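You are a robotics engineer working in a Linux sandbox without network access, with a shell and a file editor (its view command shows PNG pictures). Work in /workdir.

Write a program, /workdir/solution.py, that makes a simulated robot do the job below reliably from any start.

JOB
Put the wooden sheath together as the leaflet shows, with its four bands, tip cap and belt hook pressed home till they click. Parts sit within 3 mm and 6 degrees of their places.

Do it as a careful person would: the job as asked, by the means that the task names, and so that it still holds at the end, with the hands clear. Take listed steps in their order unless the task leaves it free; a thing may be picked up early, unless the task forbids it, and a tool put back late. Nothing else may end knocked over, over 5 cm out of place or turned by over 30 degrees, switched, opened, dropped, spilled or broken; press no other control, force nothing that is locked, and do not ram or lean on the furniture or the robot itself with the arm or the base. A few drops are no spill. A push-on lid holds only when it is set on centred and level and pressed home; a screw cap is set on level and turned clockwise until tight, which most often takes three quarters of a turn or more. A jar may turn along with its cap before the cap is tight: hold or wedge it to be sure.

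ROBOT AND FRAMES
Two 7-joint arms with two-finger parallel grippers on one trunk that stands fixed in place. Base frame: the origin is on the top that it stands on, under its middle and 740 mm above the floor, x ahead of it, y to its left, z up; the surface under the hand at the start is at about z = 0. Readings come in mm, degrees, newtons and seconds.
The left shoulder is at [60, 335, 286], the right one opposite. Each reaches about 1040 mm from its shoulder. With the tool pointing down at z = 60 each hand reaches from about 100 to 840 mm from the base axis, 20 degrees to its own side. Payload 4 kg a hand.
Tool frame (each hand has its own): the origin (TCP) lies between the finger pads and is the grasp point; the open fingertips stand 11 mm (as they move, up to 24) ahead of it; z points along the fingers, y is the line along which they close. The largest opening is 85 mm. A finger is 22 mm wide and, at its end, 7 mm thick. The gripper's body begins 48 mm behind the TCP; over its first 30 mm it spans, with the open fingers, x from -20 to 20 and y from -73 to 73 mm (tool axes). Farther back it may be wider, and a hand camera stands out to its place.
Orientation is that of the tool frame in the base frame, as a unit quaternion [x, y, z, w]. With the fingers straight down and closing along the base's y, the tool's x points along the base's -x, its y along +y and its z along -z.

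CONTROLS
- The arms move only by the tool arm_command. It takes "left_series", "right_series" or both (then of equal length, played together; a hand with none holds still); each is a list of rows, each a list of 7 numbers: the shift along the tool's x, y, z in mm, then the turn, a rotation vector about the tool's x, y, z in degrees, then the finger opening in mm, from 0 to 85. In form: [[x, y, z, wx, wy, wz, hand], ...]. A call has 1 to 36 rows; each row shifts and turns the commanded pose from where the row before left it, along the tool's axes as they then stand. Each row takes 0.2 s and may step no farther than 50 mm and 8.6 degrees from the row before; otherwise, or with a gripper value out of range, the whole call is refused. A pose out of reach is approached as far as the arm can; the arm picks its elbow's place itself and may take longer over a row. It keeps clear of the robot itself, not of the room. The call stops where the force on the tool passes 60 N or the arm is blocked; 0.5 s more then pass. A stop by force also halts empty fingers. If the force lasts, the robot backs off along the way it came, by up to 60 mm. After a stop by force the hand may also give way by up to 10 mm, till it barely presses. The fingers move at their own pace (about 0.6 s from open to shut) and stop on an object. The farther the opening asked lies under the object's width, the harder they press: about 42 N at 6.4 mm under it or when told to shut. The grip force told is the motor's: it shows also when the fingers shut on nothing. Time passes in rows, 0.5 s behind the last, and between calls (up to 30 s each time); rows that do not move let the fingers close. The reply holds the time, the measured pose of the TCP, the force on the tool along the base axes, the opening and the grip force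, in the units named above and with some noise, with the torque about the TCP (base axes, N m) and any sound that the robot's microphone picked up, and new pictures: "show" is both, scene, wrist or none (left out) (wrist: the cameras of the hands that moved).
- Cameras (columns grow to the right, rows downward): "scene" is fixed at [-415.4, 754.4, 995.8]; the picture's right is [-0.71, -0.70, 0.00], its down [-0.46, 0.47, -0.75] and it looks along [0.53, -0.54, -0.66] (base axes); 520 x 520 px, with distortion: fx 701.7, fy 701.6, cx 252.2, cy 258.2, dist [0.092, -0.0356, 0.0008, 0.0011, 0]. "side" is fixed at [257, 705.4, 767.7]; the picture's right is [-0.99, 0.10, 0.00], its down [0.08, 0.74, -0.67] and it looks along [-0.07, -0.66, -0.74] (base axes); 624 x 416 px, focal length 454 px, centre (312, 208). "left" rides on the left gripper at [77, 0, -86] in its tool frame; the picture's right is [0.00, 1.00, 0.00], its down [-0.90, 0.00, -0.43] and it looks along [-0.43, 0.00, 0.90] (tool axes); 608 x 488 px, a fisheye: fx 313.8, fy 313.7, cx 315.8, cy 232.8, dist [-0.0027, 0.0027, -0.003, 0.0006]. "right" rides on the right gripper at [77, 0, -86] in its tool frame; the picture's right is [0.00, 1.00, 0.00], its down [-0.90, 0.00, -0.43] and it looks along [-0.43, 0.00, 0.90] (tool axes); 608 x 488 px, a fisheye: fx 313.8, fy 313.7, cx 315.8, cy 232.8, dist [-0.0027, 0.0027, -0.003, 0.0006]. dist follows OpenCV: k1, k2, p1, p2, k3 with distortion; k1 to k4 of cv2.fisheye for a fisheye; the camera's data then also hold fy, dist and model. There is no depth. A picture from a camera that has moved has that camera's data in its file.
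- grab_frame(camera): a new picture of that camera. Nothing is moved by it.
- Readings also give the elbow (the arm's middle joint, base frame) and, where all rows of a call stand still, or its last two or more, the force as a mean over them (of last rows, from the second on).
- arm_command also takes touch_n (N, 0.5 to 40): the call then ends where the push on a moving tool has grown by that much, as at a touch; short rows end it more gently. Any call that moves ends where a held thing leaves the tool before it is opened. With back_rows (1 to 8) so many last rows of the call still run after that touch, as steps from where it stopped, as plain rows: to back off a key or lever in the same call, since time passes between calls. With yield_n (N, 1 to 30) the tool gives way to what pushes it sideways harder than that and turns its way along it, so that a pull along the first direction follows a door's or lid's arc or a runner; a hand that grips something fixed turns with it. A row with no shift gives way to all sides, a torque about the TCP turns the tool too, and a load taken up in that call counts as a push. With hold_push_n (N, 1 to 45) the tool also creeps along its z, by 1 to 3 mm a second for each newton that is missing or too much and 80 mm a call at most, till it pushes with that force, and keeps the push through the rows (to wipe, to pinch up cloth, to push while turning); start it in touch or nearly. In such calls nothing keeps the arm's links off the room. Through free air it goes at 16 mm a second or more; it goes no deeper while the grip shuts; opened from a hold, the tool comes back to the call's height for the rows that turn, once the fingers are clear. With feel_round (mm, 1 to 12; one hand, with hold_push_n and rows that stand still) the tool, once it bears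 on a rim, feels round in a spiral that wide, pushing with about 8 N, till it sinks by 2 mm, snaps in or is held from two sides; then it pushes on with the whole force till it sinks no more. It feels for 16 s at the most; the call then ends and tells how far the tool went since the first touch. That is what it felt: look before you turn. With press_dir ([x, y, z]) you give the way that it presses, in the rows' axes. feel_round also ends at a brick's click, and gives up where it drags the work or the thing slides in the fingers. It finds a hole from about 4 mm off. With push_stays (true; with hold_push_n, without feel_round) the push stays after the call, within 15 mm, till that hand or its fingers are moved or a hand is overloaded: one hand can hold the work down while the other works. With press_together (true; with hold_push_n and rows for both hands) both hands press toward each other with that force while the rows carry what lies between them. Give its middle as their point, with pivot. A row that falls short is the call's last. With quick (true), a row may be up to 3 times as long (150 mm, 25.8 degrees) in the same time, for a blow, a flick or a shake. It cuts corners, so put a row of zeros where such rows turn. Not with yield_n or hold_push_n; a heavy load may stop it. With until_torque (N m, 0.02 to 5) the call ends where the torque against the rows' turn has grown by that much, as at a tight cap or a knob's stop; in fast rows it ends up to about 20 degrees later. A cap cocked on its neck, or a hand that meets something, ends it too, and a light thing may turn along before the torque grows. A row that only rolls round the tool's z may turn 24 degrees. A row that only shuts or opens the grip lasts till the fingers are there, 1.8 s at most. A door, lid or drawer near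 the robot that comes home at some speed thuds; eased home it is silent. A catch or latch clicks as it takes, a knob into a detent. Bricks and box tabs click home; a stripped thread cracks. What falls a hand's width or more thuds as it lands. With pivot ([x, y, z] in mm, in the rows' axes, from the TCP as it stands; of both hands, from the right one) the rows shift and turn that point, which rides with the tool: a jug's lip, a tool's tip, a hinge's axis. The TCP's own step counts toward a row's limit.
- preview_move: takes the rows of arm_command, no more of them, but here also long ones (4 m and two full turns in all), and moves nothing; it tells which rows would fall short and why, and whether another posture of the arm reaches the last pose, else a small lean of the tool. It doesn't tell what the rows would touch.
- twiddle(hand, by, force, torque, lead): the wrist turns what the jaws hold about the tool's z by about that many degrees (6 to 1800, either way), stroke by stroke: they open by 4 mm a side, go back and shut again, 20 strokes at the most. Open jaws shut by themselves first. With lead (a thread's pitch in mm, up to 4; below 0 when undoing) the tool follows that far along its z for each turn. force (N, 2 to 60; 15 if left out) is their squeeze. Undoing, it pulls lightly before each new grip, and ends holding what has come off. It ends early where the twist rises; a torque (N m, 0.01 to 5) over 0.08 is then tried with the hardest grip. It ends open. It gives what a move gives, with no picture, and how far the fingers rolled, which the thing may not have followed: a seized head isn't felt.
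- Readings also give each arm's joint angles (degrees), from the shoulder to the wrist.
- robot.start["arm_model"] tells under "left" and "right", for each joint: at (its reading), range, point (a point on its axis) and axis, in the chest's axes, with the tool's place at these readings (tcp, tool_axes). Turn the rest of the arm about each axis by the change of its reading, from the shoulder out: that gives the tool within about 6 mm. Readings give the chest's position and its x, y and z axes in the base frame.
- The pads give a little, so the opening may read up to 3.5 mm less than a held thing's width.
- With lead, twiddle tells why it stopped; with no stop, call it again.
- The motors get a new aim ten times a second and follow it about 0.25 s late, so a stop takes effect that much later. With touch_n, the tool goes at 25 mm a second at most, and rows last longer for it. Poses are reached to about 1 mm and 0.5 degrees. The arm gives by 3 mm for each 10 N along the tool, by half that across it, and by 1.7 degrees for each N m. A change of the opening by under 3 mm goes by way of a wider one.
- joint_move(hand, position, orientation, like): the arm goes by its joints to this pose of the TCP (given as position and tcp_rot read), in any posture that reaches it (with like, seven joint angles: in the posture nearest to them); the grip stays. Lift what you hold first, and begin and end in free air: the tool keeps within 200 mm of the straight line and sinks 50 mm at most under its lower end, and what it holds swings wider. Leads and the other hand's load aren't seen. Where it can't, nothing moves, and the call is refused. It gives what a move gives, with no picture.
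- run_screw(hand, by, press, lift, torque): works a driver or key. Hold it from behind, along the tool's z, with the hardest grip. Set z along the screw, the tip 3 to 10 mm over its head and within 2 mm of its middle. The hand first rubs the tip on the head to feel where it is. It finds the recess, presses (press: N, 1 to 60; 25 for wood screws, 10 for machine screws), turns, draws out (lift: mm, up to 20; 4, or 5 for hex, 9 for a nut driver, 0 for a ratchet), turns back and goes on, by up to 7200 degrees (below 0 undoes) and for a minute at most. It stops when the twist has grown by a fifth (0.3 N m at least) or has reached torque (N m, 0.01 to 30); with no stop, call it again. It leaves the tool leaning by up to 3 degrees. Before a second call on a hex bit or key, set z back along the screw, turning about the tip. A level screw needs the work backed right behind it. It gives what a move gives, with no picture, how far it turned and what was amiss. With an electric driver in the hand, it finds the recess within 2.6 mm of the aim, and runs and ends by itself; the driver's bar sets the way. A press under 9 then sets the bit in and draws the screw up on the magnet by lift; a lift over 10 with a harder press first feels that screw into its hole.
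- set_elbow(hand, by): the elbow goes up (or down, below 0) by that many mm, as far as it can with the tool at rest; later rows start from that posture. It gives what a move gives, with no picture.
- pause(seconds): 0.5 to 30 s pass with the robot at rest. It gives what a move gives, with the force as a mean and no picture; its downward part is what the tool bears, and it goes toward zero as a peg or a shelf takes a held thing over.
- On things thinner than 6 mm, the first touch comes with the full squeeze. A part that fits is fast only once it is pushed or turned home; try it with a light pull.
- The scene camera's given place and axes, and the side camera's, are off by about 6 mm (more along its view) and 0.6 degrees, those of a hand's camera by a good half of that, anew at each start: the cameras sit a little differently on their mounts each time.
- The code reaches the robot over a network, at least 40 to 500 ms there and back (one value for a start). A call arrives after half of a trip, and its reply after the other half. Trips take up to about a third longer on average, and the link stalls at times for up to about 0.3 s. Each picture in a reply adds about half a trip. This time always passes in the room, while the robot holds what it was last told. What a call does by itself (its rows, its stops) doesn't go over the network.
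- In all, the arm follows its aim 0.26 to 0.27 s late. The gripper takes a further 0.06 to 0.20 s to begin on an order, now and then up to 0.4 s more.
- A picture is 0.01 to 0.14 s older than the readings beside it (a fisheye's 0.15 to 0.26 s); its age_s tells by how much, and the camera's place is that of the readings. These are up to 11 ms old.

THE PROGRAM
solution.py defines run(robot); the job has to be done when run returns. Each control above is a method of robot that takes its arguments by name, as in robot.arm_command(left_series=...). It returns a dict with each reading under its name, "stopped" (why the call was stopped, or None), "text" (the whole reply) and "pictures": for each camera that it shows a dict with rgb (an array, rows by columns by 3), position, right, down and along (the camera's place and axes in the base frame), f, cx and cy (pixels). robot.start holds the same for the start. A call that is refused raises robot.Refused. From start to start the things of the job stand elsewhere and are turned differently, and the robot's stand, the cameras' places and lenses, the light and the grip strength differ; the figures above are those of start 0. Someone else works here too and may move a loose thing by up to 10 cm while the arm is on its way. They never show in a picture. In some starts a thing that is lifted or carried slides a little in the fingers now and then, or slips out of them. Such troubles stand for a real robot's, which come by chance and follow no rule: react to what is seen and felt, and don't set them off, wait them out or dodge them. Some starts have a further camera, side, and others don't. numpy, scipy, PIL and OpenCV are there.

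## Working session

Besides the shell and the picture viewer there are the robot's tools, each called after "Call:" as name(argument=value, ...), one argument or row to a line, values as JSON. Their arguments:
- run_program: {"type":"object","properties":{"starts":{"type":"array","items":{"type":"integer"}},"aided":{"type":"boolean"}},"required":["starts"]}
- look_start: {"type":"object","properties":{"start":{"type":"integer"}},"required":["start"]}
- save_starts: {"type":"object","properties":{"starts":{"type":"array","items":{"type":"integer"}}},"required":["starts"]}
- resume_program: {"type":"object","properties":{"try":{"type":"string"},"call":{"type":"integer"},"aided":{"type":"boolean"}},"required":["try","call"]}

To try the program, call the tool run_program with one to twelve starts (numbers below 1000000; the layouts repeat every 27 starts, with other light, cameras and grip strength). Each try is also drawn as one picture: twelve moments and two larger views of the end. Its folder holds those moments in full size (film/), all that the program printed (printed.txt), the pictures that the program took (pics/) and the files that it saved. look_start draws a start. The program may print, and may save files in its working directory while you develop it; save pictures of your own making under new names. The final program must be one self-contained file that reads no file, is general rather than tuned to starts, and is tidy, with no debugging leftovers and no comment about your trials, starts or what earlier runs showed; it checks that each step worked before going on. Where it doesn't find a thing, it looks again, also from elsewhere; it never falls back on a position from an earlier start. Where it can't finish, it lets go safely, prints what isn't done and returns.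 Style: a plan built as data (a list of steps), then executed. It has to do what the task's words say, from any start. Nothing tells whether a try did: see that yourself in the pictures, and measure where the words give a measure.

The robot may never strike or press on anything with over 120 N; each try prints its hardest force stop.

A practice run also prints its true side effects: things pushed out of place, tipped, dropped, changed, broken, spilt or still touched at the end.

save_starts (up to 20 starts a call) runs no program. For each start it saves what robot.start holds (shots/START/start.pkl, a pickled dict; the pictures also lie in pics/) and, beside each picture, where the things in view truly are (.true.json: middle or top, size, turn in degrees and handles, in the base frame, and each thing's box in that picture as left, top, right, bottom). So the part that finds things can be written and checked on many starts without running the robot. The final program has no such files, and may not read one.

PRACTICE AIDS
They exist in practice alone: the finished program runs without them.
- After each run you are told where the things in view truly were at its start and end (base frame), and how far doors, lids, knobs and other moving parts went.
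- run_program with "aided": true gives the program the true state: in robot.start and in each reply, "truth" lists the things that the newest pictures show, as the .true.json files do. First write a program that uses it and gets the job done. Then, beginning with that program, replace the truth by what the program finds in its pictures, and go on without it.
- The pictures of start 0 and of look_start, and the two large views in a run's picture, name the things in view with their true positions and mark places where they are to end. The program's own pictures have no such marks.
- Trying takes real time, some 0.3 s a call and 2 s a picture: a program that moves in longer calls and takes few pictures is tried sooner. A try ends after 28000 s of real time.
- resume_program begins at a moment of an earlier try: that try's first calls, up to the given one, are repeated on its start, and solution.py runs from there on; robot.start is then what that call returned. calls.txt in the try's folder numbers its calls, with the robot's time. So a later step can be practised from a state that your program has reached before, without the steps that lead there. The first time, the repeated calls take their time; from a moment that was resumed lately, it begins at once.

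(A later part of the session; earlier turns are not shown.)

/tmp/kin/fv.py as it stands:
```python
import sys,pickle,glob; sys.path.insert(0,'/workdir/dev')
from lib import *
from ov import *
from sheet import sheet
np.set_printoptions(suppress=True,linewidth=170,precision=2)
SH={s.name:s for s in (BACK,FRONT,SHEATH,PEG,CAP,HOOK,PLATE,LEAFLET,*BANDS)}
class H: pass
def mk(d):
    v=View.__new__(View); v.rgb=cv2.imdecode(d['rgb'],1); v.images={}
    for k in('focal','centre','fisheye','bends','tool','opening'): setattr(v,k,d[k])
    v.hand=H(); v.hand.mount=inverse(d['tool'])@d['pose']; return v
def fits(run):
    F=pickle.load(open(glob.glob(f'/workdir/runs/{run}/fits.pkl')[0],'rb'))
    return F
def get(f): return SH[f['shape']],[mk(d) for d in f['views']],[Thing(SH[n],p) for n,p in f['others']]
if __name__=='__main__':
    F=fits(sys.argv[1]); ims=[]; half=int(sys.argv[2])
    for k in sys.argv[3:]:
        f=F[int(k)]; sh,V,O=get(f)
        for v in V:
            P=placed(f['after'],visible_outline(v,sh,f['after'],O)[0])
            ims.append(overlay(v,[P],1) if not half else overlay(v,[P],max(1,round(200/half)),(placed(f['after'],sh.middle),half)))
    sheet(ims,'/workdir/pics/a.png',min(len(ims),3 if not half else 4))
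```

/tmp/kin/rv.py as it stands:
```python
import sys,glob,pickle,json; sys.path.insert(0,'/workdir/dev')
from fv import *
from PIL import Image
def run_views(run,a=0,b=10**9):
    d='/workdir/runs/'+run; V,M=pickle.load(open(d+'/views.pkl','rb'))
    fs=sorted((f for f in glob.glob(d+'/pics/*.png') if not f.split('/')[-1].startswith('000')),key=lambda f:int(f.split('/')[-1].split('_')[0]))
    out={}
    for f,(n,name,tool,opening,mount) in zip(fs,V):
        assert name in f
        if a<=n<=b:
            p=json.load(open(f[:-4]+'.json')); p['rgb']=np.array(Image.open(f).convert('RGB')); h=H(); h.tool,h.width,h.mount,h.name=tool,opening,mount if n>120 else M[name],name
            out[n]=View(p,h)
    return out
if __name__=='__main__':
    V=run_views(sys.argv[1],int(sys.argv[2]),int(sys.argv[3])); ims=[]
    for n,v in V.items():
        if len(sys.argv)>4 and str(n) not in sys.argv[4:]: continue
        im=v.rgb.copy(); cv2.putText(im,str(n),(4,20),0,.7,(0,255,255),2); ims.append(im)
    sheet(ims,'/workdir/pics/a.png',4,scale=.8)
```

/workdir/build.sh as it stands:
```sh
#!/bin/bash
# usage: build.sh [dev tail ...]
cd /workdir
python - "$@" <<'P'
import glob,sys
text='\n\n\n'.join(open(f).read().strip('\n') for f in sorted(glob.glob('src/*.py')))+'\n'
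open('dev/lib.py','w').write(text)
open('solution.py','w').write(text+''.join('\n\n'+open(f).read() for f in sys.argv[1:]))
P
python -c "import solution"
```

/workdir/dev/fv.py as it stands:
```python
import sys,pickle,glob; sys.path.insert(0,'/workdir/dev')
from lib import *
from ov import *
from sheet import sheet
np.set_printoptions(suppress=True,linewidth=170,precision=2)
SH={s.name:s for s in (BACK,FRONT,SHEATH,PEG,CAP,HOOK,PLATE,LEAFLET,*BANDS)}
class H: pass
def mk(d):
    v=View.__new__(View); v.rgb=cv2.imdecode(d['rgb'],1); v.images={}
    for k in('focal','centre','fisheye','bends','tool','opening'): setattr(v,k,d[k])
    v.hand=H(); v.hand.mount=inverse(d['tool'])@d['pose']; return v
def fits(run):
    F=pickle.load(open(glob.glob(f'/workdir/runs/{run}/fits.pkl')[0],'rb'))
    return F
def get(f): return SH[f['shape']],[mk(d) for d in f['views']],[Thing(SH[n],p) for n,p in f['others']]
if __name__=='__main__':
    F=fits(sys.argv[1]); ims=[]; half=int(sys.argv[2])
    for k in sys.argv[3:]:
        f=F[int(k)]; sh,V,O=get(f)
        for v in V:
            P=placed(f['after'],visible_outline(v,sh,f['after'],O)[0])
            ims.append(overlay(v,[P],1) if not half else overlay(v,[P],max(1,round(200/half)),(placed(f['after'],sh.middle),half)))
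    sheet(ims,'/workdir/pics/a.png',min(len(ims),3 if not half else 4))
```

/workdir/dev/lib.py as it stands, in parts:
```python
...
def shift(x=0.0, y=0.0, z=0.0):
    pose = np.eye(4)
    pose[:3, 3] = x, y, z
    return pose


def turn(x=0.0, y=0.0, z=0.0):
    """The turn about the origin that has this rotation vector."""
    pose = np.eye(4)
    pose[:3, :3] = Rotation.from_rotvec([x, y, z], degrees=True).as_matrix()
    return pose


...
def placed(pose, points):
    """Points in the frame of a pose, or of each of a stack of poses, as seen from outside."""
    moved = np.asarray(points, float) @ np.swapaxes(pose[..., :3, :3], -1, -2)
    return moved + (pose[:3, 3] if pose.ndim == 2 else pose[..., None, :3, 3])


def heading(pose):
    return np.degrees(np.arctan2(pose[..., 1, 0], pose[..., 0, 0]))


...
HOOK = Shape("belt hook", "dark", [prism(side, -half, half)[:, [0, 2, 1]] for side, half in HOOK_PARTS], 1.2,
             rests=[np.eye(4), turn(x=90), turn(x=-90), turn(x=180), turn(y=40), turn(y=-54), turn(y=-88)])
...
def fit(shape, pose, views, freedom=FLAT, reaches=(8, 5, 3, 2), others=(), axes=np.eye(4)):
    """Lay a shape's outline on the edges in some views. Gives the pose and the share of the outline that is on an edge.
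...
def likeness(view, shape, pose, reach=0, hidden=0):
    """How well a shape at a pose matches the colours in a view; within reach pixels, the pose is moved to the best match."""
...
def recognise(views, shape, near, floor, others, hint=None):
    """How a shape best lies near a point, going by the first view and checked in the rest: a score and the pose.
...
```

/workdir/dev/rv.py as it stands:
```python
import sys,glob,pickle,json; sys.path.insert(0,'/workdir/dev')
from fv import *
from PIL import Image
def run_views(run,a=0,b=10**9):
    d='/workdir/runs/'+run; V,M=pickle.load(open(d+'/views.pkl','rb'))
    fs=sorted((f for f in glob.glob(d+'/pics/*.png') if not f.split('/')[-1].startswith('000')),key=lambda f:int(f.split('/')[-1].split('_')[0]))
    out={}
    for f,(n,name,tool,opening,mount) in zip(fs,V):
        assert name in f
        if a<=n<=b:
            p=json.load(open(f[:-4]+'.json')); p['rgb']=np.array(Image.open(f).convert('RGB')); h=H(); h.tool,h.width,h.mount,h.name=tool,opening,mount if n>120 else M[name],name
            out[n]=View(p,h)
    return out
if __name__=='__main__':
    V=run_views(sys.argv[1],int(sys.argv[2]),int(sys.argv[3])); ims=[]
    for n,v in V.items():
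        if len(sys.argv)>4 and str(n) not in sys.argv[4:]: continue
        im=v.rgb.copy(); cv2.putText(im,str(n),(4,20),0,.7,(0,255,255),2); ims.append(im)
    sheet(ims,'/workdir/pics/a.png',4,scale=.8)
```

```bash
cd /workdir/dev; export OMP_NUM_THREADS=1; cat > hk3.py <<'E'
from rv import *
np.set_printoptions(suppress=True,precision=1)
ims=[]
for a,b,near in ((158,163,(266,300,15)),(746,750,(266,300,15)),(815,819,(270,296,15))):
    V=run_views('044_start214',a,b); top,side=V[a],V[b]
    s,p=recognise([top],HOOK,np.array(near,float),0,[]); print(a,f'{s:.2f}',placed(p,HOOK.middle),f'{heading(p):.0f}',p[2,:3])
    T=shift(261,315)@turn(z=113)@HOOK.rests[0]
    for name,g in (('hint',p),('true',T),('flip',shift(261,315)@turn(z=293)@HOOK.rests[0])):
        for vs in ([side],[side,top]):
            q,su=fit(HOOK,g,vs,reaches=(5,3,2)); print('   ',name,len(vs),f'sup {su:.2f}',placed(q,HOOK.middle),f'{heading(q):.0f}',[round(likeness(v,HOOK,q,1)[0],2) for v in (side,top)])
E
python hk3.py
```

```text
158 0.53 [259.1 320.1  22.5] -65 [ 0.8 -0.   0.6]
    hint 1 sup 0.11 [257.6 319.7  22.5] -69 [0.18, 0.46]
    hint 2 sup 0.31 [259.  320.2  22.5] -65 [0.2, 0.5]
    true 1 sup 0.60 [260.2 314.7  13. ] 113 [0.47, 0.55]
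    true 2 sup 0.53 [260.2 314.7  13. ] 112 [0.46, 0.57]
    flip 1 sup 0.30 [260.7 314.7  13. ] -71 [0.28, 0.54]
    flip 2 sup 0.37 [260.4 314.6  13. ] -68 [0.27, 0.57]
746 0.52 [259.1 320.5  22.5] -65 [ 0.8 -0.   0.6]
    hint 1 sup 0.10 [258.9 320.1  22.5] -70 [0.19, 0.45]
    hint 2 sup 0.32 [259.1 320.5  22.5] -65 [0.19, 0.47]
    true 1 sup 0.59 [259.9 314.5  13. ] 111 [0.48, 0.54]
    true 2 sup 0.52 [259.9 314.6  13. ] 110 [0.48, 0.54]
    flip 1 sup 0.29 [260.3 314.5  13. ] -72 [0.29, 0.5]
    flip 2 sup 0.35 [259.9 314.4  13. ] -70 [0.3, 0.53]
815 0.37 [261.8 310.3  13. ] 110 [0. 0. 1.]
    hint 1 sup 0.37 [260.6 311.9  13. ] 110 [0.44, 0.47]
    hint 2 sup 0.30 [261.3 311.4  13. ] 110 [0.41, 0.48]
    true 1 sup 0.62 [259.9 314.4  13. ] 111 [0.48, 0.53]
    true 2 sup 0.51 [260.1 314.6  13. ] 110 [0.47, 0.55]
    flip 1 sup 0.30 [260.3 314.4  13. ] -73 [0.3, 0.49]
    flip 2 sup 0.36 [260.2 314.5  13. ] -70 [0.29, 0.55]
```

```bash
cd /workdir; ./build.sh; cd dev; OMP_NUM_THREADS=1 python kin.py 0 6 11 | cut -c1-150; cd ..; cp -r src dev/src_045; cp solution.py dev/final_045.py; grep -c "_log\|pickle" solution.py; md5sum solution.py
```

```text
6 6 OK  12s rows 2596 takes 5 1 1 6 1 2 2 2 2 1 worst 1.2 [] 
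11 11 OK  9s rows 2406 takes 4 1 1 6 2 2 2 2 2 1 worst 2.1 [] 
0
9f638b33af1689c93370bcbdd9e0bd21  solution.py
```

Call:
run_program(
  starts=[222,223,224,225,226,227,228,229,230,231,232,233],
)

```text
start 222: the program ran to its end; ended at 1838 s after 1083 calls; force stops 0; side effects: none; picture: runs/045_start222/film.png
truly, at the start (base frame, mm): sheath back middle [646.0, 81.0, 6.0], turned 168.0 degrees; carved sheath front middle [583.0, -53.0, 9.0], turned 175.0 degrees; sheath peg middle [570.0, 147.0, 8.0], turned 24.0 degrees; sheath peg middle [738.0, 147.0, 8.0], turned -166.0 degrees; sheath peg middle [832.0, 36.0, 3.0], turned 70.0 degrees; sheath peg middle [818.0, -68.0, 8.0], turned -76.0 degrees; brass band middle [291.0, 8.0, 16.0], turned -29.0 degrees; brass band middle [370.0, 124.0, 15.0], turned 142.0 degrees; brass band middle [256.0, 169.0, 14.0], turned 177.0 degrees; brass band middle [347.0, -76.0, 13.0], turned 97.0 degrees; brass tip cap middle [180.0, 101.0, 12.0], turned 16.0 degrees; belt hook middle [640.0, 200.0, 14.0], turned 53.0 degrees; sheath leaflet middle [545.0, -254.0, 133.0], turned -171.0 degrees
truly, at the end (base frame, mm): sheath back middle [483.0, 146.0, 7.0], turned -173.0 degrees; carved sheath front middle [483.0, 146.0, 22.0], turned 99.0 degrees; brass band middle [505.0, 62.0, 16.0], turned -176.0 degrees; brass band middle [494.0, 126.0, 15.0], turned -174.0 degrees; brass band middle [483.0, 190.0, 14.0], turned 14.0 degrees; brass band middle [473.0, 249.0, 13.0], turned 12.0 degrees; brass tip cap middle [463.0, 314.0, 12.0], turned 9.0 degrees; belt hook middle [510.0, 28.0, 37.0], turned 99.0 degrees; sheath leaflet middle [545.0, -254.0, 133.0], turned -171.0 degrees
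slide band 4 on: the band 4 slipped out of the fingers
slide band 4 on: the left hand found no free way
slide band 4 on: the band 4 slipped out of the fingers
The sheath is put together.

start 223: the program ran to its end; ended at 2519 s after 1470 calls; force stops 0; side effects: none; picture: runs/045_start223/film.png
truly, at the start (base frame, mm): sheath back middle [174.0, -82.0, 6.0], turned -106.0 degrees; carved sheath front middle [269.0, -122.0, 9.0], turned -90.0 degrees; sheath peg middle [251.0, 78.0, 8.0], turned 148.0 degrees; sheath peg middle [334.0, 150.0, 8.0], turned -83.0 degrees; sheath peg middle [99.0, 24.0, 8.0], turned 18.0 degrees; brass band middle [194.0, -383.0, 16.0], turned 92.0 degrees; brass band middle [170.0, -334.0, 15.0], turned -94.0 degrees; brass band middle [126.0, -459.0, 14.0], turned -60.0 degrees; brass band middle [240.0, -338.0, 13.0], turned -138.0 degrees; brass tip cap middle [299.0, -494.0, 12.0], turned 47.0 degrees; belt hook middle [185.0, 295.0, 14.0], turned 37.0 degrees; sheath leaflet middle [482.0, -14.0, 133.0], turned -99.0 degrees
truly, at the end (base frame, mm): sheath back middle [324.0, 57.0, 7.0], turned 121.0 degrees; carved sheath front middle [324.0, 56.0, 22.0], turned 79.0 degrees; brass band middle [315.0, -29.0, 16.0], turned 103.0 degrees; brass band middle [327.0, 35.0, 15.0], turned 18.0 degrees; brass band middle [340.0, 98.0, 14.0], turned 160.0 degrees; brass band middle [351.0, 157.0, 13.0], turned -5.0 degrees; brass tip cap middle [364.0, 221.0, 13.0], turned -7.0 degrees; belt hook middle [308.0, -64.0, 37.0], turned 79.0 degrees; sheath leaflet middle [482.0, -14.0, 133.0], turned -99.0 degrees
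slide band 2 on: the band 2 does not sit in the fingers as it should
slide band 4 on: the band 4 slipped out of the fingers
slide band 4 on: the band 4 slipped out of the fingers
slide band 4 on: the left arm was stopped on its way
slide band 4 on: the left arm was stopped on its way
slide band 4 on: the left arm was stopped on its way
slide band 4 on: the left arm was stopped on its way
slide band 4 on: the left arm was stopped on its way
slide band 4 on: the left arm was stopped on its way
The sheath is put together.

start 224: the program ran to its end; ended at 1550 s after 826 calls; force stops 0; side effects: none; picture: runs/045_start224/film.png
truly, at the start (base frame, mm): sheath back middle [353.0, -66.0, 6.0], turned -14.0 degrees; carved sheath front middle [388.0, 35.0, 9.0], turned -2.0 degrees; sheath peg middle [193.0, 54.0, 8.0], turned 1.0 degrees; sheath peg middle [253.0, -163.0, 8.0], turned 171.0 degrees; sheath peg middle [161.0, -47.0, 8.0], turned 168.0 degrees; sheath peg middle [389.0, -183.0, 8.0], turned -6.0 degrees; brass band middle [734.0, 76.0, 16.0], turned -139.0 degrees; brass band middle [643.0, -176.0, 15.0], turned 16.0 degrees; brass band middle [726.0, -206.0, 14.0], turned -3.0 degrees; brass band middle [619.0, 19.0, 13.0], turned -17.0 degrees; brass tip cap middle [836.0, 4.0, 12.0], turned 154.0 degrees; belt hook middle [57.0, -117.0, 14.0], turned 16.0 degrees; sheath leaflet middle [425.0, 251.0, 133.0], turned 16.0 degrees
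truly, at the end (base frame, mm): sheath back middle [487.0, -181.0, 7.0], turned -37.0 degrees; carved sheath front middle [486.0, -182.0, 22.0], turned 58.0 degrees; brass band middle [448.0, -258.0, 16.0], turned -36.0 degrees; brass band middle [482.0, -203.0, 15.0], turned -36.0 degrees; brass band middle [516.0, -147.0, 14.0], turned 153.0 degrees; brass band middle [547.0, -96.0, 13.0], turned -169.0 degrees; brass tip cap middle [581.0, -41.0, 12.0], turned -90.0 degrees; belt hook middle [429.0, -288.0, 37.0], turned 58.0 degrees; sheath leaflet middle [425.0, 251.0, 133.0], turned 16.0 degrees
slide band 1 on: the band 1 did not come up
slide band 2 on: the band 2 did not come up
The sheath is put together.

start 225: the program ran to its end; ended at 1750 s after 1085 calls; force stops 0; side effects: none; picture: runs/045_start225/film.png
truly, at the start (base frame, mm): sheath back middle [612.0, 138.0, 6.0], turned 145.0 degrees; carved sheath front middle [675.0, -45.0, 9.0], turned 171.0 degrees; sheath peg middle [851.0, 142.0, 8.0], turned 92.0 degrees; sheath peg middle [725.0, 98.0, 19.0], turned -16.0 degrees; sheath peg middle [870.0, -111.0, 8.0], turned -124.0 degrees; brass band middle [259.0, -19.0, 16.0], turned -7.0 degrees; brass band middle [401.0, 49.0, 15.0], turned 162.0 degrees; brass band middle [264.0, 80.0, 14.0], turned -158.0 degrees; brass band middle [374.0, -81.0, 13.0], turned 145.0 degrees; brass tip cap middle [177.0, 141.0, 12.0], turned -14.0 degrees; belt hook middle [770.0, 276.0, 14.0], turned 2.0 degrees; sheath leaflet middle [614.0, -245.0, 133.0], turned 180.0 degrees
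truly, at the end (base frame, mm): sheath back middle [514.0, 196.0, 7.0], turned 26.0 degrees; carved sheath front middle [515.0, 196.0, 22.0], turned 101.0 degrees; brass band middle [538.0, 113.0, 16.0], turned 65.0 degrees; brass band middle [526.0, 176.0, 15.0], turned 51.0 degrees; brass band middle [513.0, 240.0, 14.0], turned 175.0 degrees; brass band middle [501.0, 299.0, 13.0], turned -149.0 degrees; brass tip cap middle [489.0, 363.0, 12.0], turned -171.0 degrees; belt hook middle [546.0, 79.0, 37.0], turned 101.0 degrees; sheath leaflet middle [614.0, -245.0, 133.0], turned 180.0 degrees
slide band 2 on: the band 2 does not sit in the fingers as it should
slide band 4 on: the band 4 slipped out of the fingers
slide band 4 on: the band 4 is not where it was
The sheath is put together.

start 226: the program ran to its end; ended at 1441 s after 863 calls; force stops 0; side effects: none; picture: runs/045_start226/film.png
truly, at the start (base frame, mm): sheath back middle [220.0, 113.0, 6.0], turned -105.0 degrees; carved sheath front middle [326.0, 57.0, 9.0], turned -88.0 degrees; sheath peg middle [118.0, 69.0, 8.0], turned 43.0 degrees; sheath peg middle [220.0, 189.0, 19.0], turned -64.0 degrees; sheath peg middle [262.0, 134.0, 8.0], turned 136.0 degrees; sheath peg middle [313.0, 313.0, 8.0], turned 79.0 degrees; brass band middle [421.0, -213.0, 16.0], turned 130.0 degrees; brass band middle [168.0, -171.0, 15.0], turned -103.0 degrees; brass band middle [209.0, -256.0, 14.0], turned -113.0 degrees; brass band middle [210.0, -102.0, 13.0], turned -130.0 degrees; brass tip cap middle [207.0, -338.0, 12.0], turned 89.0 degrees; belt hook middle [263.0, 307.0, 9.0], turned -160.0 degrees; sheath leaflet middle [511.0, 122.0, 133.0], turned -83.0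 degrees
truly, at the end (base frame, mm): sheath back middle [358.0, -75.0, 8.0], turned 2.0 degrees; carved sheath front middle [358.0, -74.0, 22.0], turned -91.0 degrees; sheath peg middle [374.0, 54.0, 14.0], turned 47.0 degrees; sheath peg middle [364.0, -143.0, 14.0], turned -83.0 degrees; sheath peg middle [335.0, -142.0, 14.0], turned 115.0 degrees; brass band middle [352.0, 11.0, 16.0], turned 1.0 degrees; brass band middle [351.0, -54.0, 15.0], turned 33.0 degrees; brass band middle [350.0, -119.0, 14.0], turned 176.0 degrees; brass band middle [349.0, -179.0, 13.0], turned 175.0 degrees; brass tip cap middle [348.0, -244.0, 12.0], turned 171.0 degrees; belt hook middle [353.0, 47.0, 37.0], turned -91.0 degrees; sheath leaflet middle [511.0, 122.0, 133.0], turned -83.0 degrees
put peg 4 in: the right hand found no free way
slide band 4 on: the band 4 is not where it was
slide band 4 on: the band 4 did not come up
The sheath is put together.

start 227: the program ran to its end; ended at 978 s after 697 calls; force stops 0; side effects: none; picture: runs/045_start227/film.png
truly, at the start (base frame, mm): sheath back middle [360.0, -88.0, 6.0], turned -18.0 degrees; carved sheath front middle [385.0, 38.0, 9.0], turned -2.0 degrees; sheath peg middle [96.0, 65.0, 8.0], turned 170.0 degrees; sheath peg middle [205.0, -63.0, 19.0], turned 15.0 degrees; sheath peg middle [367.0, -181.0, 8.0], turned -95.0 degrees; sheath peg middle [358.0, -147.0, 8.0], turned 98.0 degrees; brass band middle [739.0, 43.0, 16.0], turned -159.0 degrees; brass band middle [581.0, -185.0, 15.0], turned -17.0 degrees; brass band middle [640.0, -208.0, 14.0], turned -24.0 degrees; brass band middle [587.0, -51.0, 13.0], turned -79.0 degrees; brass tip cap middle [774.0, -42.0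, 12.0], turned 156.0 degrees; belt hook middle [350.0, -242.0, 14.0], turned -68.0 degrees; sheath leaflet middle [501.0, 223.0, 133.0], turned -8.0 degrees
truly, at the end (base frame, mm): sheath back middle [495.0, -196.0, 7.0], turned -4.0 degrees; carved sheath front middle [495.0, -196.0, 22.0], turned -93.0 degrees; brass band middle [492.0, -109.0, 16.0], turned -7.0 degrees; brass band middle [489.0, -174.0, 15.0], turned -6.0 degrees; brass band middle [486.0, -239.0, 14.0], turned -180.0 degrees; brass band middle [483.0, -299.0, 13.0], turned -180.0 degrees; brass tip cap middle [480.0, -364.0, 12.0], turned 178.0 degrees; belt hook middle [494.0, -75.0, 37.0], turned -93.0 degrees; sheath leaflet middle [501.0, 223.0, 133.0], turned -8.0 degrees
The sheath is put together.

start 228: the program ran to its end; ended at 1041 s after 705 calls; force stops 0; side effects: none; picture: runs/045_start228/film.png
truly, at the start (base frame, mm): sheath back middle [647.0, 63.0, 6.0], turned 166.0 degrees; carved sheath front middle [568.0, -36.0, 9.0], turned 180.0 degrees; sheath peg middle [798.0, 193.0, 8.0], turned -90.0 degrees; sheath peg middle [739.0, 76.0, 19.0], turned 123.0 degrees; sheath peg middle [647.0, 130.0, 8.0], turned 80.0 degrees; sheath peg middle [705.0, -116.0, 8.0], turned 24.0 degrees; brass band middle [242.0, 80.0, 16.0], turned -8.0 degrees; brass band middle [420.0, 132.0, 15.0], turned 147.0 degrees; brass band middle [363.0, 153.0, 14.0], turned 177.0 degrees; brass band middle [428.0, -119.0, 13.0], turned 137.0 degrees; brass tip cap middle [185.0, 23.0, 12.0], turned -32.0 degrees; belt hook middle [666.0, 179.0, 14.0], turned 87.0 degrees; sheath leaflet middle [601.0, -276.0, 133.0], turned -178.0 degrees
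truly, at the end (base frame, mm): sheath back middle [538.0, 193.0, 7.0], turned 142.0 degrees; carved sheath front middle [537.0, 193.0, 22.0], turned 109.0 degrees; brass band middle [572.0, 113.0, 16.0], turned 145.0 degrees; brass band middle [552.0, 175.0, 15.0], turned 177.0 degrees; brass band middle [531.0, 236.0, 14.0], turned 171.0 degrees; brass band middle [512.0, 293.0, 13.0], turned 25.0 degrees; brass tip cap middle [491.0, 355.0, 12.0], turned 24.0 degrees; belt hook middle [583.0, 81.0, 37.0], turned 108.0 degrees
The sheath is put together.

start 229: the program ran to its end; ended at 1377 s after 913 calls; force stops 0; side effects: none; picture: runs/045_start229/film.png
truly, at the start (base frame, mm): sheath back middle [243.0, 69.0, 6.0], turned -103.0 degrees; carved sheath front middle [338.0, 27.0, 9.0], turned -89.0 degrees; sheath peg middle [157.0, 25.0, 8.0], turned 86.0 degrees; sheath peg middle [325.0, 232.0, 8.0], turned -169.0 degrees; sheath peg middle [279.0, 284.0, 8.0], turned 173.0 degrees; sheath peg middle [157.0, 75.0, 8.0], turned -16.0 degrees; brass band middle [349.0, -255.0, 16.0], turned 133.0 degrees; brass band middle [180.0, -214.0, 15.0], turned -121.0 degrees; brass band middle [279.0, -301.0, 14.0], turned -90.0 degrees; brass band middle [300.0, -186.0, 13.0], turned -141.0 degrees; brass tip cap middle [254.0, -381.0, 12.0], turned 119.0 degrees; belt hook middle [102.0, 240.0, 14.0], turned 101.0 degrees; sheath leaflet middle [526.0, 19.0, 133.0], turned -91.0 degrees
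truly, at the end (base frame, mm): sheath back middle [359.0, 85.0, 7.0], turned -94.0 degrees; carved sheath front middle [359.0, 85.0, 22.0], turned -90.0 degrees; brass band middle [352.0, 171.0, 16.0], turned -116.0 degrees; brass band middle [351.0, 106.0, 15.0], turned -113.0 degrees; brass band middle [351.0, 41.0, 14.0], turned -38.0 degrees; brass band middle [351.0, -19.0, 13.0], turned -174.0 degrees; brass tip cap middle [350.0, -84.0, 12.0], turned -3.0 degrees; belt hook middle [351.0, 206.0, 37.0], turned -91.0 degrees; sheath leaflet middle [526.0, 19.0, 133.0], turned -91.0 degrees
slide band 4 on: the band 4 is not where it was
press band 4 home: the sheath is not where it was
press band 4 home: the sheath is not where it was
slide tip cap on: the tip cap does not sit in the fingers as it should
press tip cap home: the sheath is not where it was
put the belt hook in: the belt hook slipped out of the fingers
The sheath is put together.

start 230: the program ran to its end; ended at 2120 s after 1390 calls; force stops 0; side effects: none; picture: runs/045_start230/film.png
truly, at the start (base frame, mm): sheath back middle [656.0, 57.0, 6.0], turned 178.0 degrees; carved sheath front middle [582.0, -66.0, 9.0], turned 179.0 degrees; brass band middle [409.0, 58.0, 16.0], turned 25.0 degrees; brass band middle [365.0, 179.0, 15.0], turned -172.0 degrees; brass band middle [276.0, 39.0, 14.0], turned 151.0 degrees; brass band middle [361.0, -81.0, 13.0], turned 132.0 degrees; brass tip cap middle [156.0, 95.0, 12.0], turned -28.0 degrees; belt hook middle [939.0, -61.0, 14.0], turned 131.0 degrees; sheath leaflet middle [577.0, -243.0, 133.0], turned 176.0 degrees
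truly, at the end (base frame, mm): sheath back middle [388.0, 148.0, 7.0], turned 167.0 degrees; carved sheath front middle [388.0, 148.0, 22.0], turned 99.0 degrees; brass band middle [408.0, 64.0, 16.0], turned 124.0 degrees; brass band middle [399.0, 128.0, 15.0], turned 161.0 degrees; brass band middle [389.0, 193.0, 14.0], turned 178.0 degrees; brass band middle [380.0, 252.0, 13.0], turned 15.0 degrees; brass tip cap middle [370.0, 316.0, 12.0], turned 10.0 degrees; belt hook middle [413.0, 30.0, 37.0], turned 98.0 degrees; sheath leaflet middle [577.0, -243.0, 133.0], turned 176.0 degrees
put peg 2 in: the peg is not where it was
slide band 3 on: the left hand was stopped
slide band 3 on: the band 3 is not where it was
The sheath is put together.

start 231: the program ran to its end; ended at 1195 s after 678 calls; force stops 0; side effects: none; picture: runs/045_start231/film.png
truly, at the start (base frame, mm): sheath back middle [245.0, -7.0, 6.0], turned -102.0 degrees; carved sheath front middle [347.0, -89.0, 9.0], turned -92.0 degrees; sheath peg middle [139.0, 4.0, 8.0], turned -169.0 degrees; sheath peg middle [380.0, 196.0, 8.0], turned 11.0 degrees; sheath peg middle [117.0, 269.0, 8.0], turned -90.0 degrees; sheath peg middle [410.0, -93.0, 8.0], turned 80.0 degrees; brass band middle [393.0, -383.0, 16.0], turned 130.0 degrees; brass band middle [191.0, -258.0, 15.0], turned -78.0 degrees; brass band middle [150.0, -383.0, 14.0], turned -109.0 degrees; brass band middle [261.0, -237.0, 13.0], turned -148.0 degrees; brass tip cap middle [137.0, -481.0, 12.0], turned 106.0 degrees; belt hook middle [60.0, 85.0, 14.0], turned -149.0 degrees; sheath leaflet middle [567.0, 13.0, 133.0], turned -80.0 degrees
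truly, at the end (base frame, mm): sheath back middle [355.0, -36.0, 7.0], turned -81.0 degrees; carved sheath front middle [355.0, -36.0, 22.0], turned -92.0 degrees; sheath peg middle [331.0, 94.0, 14.0], turned 132.0 degrees; sheath peg middle [372.0, 93.0, 14.0], turned -8.0 degrees; sheath peg middle [331.0, -103.0, 14.0], turned -2.0 degrees; brass band middle [350.0, 51.0, 16.0], turned -81.0 degrees; brass band middle [348.0, -14.0, 15.0], turned -25.0 degrees; brass band middle [347.0, -79.0, 14.0], turned -154.0 degrees; brass band middle [345.0, -139.0, 13.0], turned -169.0 degrees; brass tip cap middle [343.0, -204.0, 13.0], turned -179.0 degrees; belt hook middle [351.0, 85.0, 37.0], turned -92.0 degrees; sheath leaflet middle [567.0, 13.0, 133.0], turned -80.0 degrees
The sheath is put together.

start 232: the program ran to its end; ended at 1293 s after 747 calls; force stops 0; side effects: none; picture: runs/045_start232/film.png
truly, at the start (base frame, mm): sheath back middle [673.0, 76.0, 6.0], turned 166.0 degrees; carved sheath front middle [571.0, -46.0, 9.0], turned 175.0 degrees; sheath peg middle [943.0, 36.0, 8.0], turned 115.0 degrees; sheath peg middle [624.0, 84.0, 19.0], turned 176.0 degrees; sheath peg middle [885.0, -177.0, 8.0], turned 107.0 degrees; sheath peg middle [714.0, 77.0, 19.0], turned -157.0 degrees; brass band middle [278.0, 5.0, 16.0], turned 36.0 degrees; brass band middle [343.0, 62.0, 15.0], turned 166.0 degrees; brass band middle [345.0, 166.0, 14.0], turned 149.0 degrees; brass band middle [348.0, -68.0, 13.0], turned 142.0 degrees; brass tip cap middle [191.0, 160.0, 12.0], turned -32.0 degrees; belt hook middle [608.0, 37.0, 14.0], turned 164.0 degrees; sheath leaflet middle [510.0, -237.0, 133.0], turned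 177.0 degrees
truly, at the end (base frame, mm): sheath back middle [474.0, 190.0, 7.0], turned 25.0 degrees; carved sheath front middle [474.0, 190.0, 22.0], turned 110.0 degrees; brass band middle [511.0, 111.0, 16.0], turned 27.0 degrees; brass band middle [489.0, 172.0, 15.0], turned -165.0 degrees; brass band middle [466.0, 233.0, 14.0], turned -163.0 degrees; brass band middle [445.0, 289.0, 13.0], turned -163.0 degrees; brass tip cap middle [423.0, 350.0, 12.0], turned 21.0 degrees; belt hook middle [523.0, 79.0, 37.0], turned 110.0 degrees; sheath leaflet middle [510.0, -237.0, 133.0], turned 177.0 degrees
The sheath is put together.

start 233: the program ran to its end; ended at 1066 s after 696 calls; force stops 0; side effects: none; picture: runs/045_start233/film.png
truly, at the start (base frame, mm): sheath back middle [241.0, -73.0, 6.0], turned -102.0 degrees; carved sheath front middle [344.0, -39.0, 9.0], turned -91.0 degrees; sheath peg middle [443.0, -46.0, 8.0], turned 163.0 degrees; sheath peg middle [134.0, -88.0, 8.0], turned 45.0 degrees; sheath peg middle [127.0, 271.0, 8.0], turned 121.0 degrees; sheath peg middle [88.0, -3.0, 8.0], turned -63.0 degrees; brass band middle [185.0, -288.0, 16.0], turned 107.0 degrees; brass band middle [151.0, -373.0, 15.0], turned -64.0 degrees; brass band middle [263.0, -437.0, 14.0], turned -59.0 degrees; brass band middle [315.0, -381.0, 13.0], turned -114.0 degrees; brass tip cap middle [354.0, -507.0, 12.0], turned 93.0 degrees; belt hook middle [120.0, 145.0, 14.0], turned -37.0 degrees; sheath leaflet middle [577.0, -35.0, 133.0], turned -94.0 degrees
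truly, at the end (base frame, mm): sheath back middle [376.0, -94.0, 7.0], turned 3.0 degrees; carved sheath front middle [376.0, -94.0, 22.0], turned -91.0 degrees; brass band middle [370.0, -7.0, 16.0], turned 2.0 degrees; brass band middle [369.0, -72.0, 15.0], turned 2.0 degrees; brass band middle [367.0, -137.0, 14.0], turned 179.0 degrees; brass band middle [366.0, -197.0, 13.0], turned 6.0 degrees; brass tip cap middle [365.0, -262.0, 12.0], turned 19.0 degrees; belt hook middle [371.0, 27.0, 37.0], turned -92.0 degrees; sheath leaflet middle [577.0, -35.0, 133.0], turned -94.0 degrees
The sheath is put together.
```

```bash
cd /workdir; md5sum solution.py dev/final_045.py; cat <<'E' | python dev/endcheck.py
222 99 483 146 7 483 146 22 505 62 16 494 126 15 483 190 14 473 249 13 463 314 12 510 28 37
223 79 324 57 7 324 56 22 315 -29 16 327 35 15 340 98 14 351 157 13 364 221 13 308 -64 37
224 58 487 -181 7 486 -182 22 448 -258 16 482 -203 15 516 -147 14 547 -96 13 581 -41 12 429 -288 37
225 101 514 196 7 515 196 22 538 113 16 526 176 15 513 240 14 501 299 13 489 363 12 546 79 37
226 -91 358 -75 8 358 -74 22 352 11 16 351 -54 15 350 -119 14 349 -179 13 348 -244 12 353 47 37
227 -93 495 -196 7 495 -196 22 492 -109 16 489 -174 15 486 -239 14 483 -299 13 480 -364 12 494 -75 37
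228 109 538 193 7 537 193 22 572 113 16 552 175 15 531 236 14 512 293 13 491 355 12 583 81 37
229 -90 359 85 7 359 85 22 352 171 16 351 106 15 351 41 14 351 -19 13 350 -84 12 351 206 37
230 99 388 148 7 388 148 22 408 64 16 399 128 15 389 193 14 380 252 13 370 316 12 413 30 37
231 -92 355 -36 7 355 -36 22 350 51 16 348 -14 15 347 -79 14 345 -139 13 343 -204 13 351 85 37
232 110 474 190 7 474 190 22 511 111 16 489 172 15 466 233 14 445 289 13 423 350 12 523 79 37
233 -91 376 -94 7 376 -94 22 370 -7 16 369 -72 15 367 -137 14 366 -197 13 365 -262 12 371 27 37
E
```

```text
9f638b33af1689c93370bcbdd9e0bd21  solution.py
9f638b33af1689c93370bcbdd9e0bd21  dev/final_045.py
222 worst off 0.9 mm front yaw off 0.5
223 worst off 1.3 mm front yaw off -0.1
224 worst off 1.4 mm front yaw off 0.5
225 worst off 1.7 mm front yaw off 0.1
226 worst off 1.5 mm front yaw off 0.1
227 worst off 0.7 mm front yaw off 0.3
228 worst off 1.0 mm front yaw off -0.5
229 worst off 1.7 mm front yaw off -0.4
230 worst off 0.9 mm front yaw off -0.4
231 worst off 0.6 mm front yaw off 0.4
232 worst off 0.9 mm front yaw off 0.2
233 worst off 0.9 mm front yaw off -0.1
```

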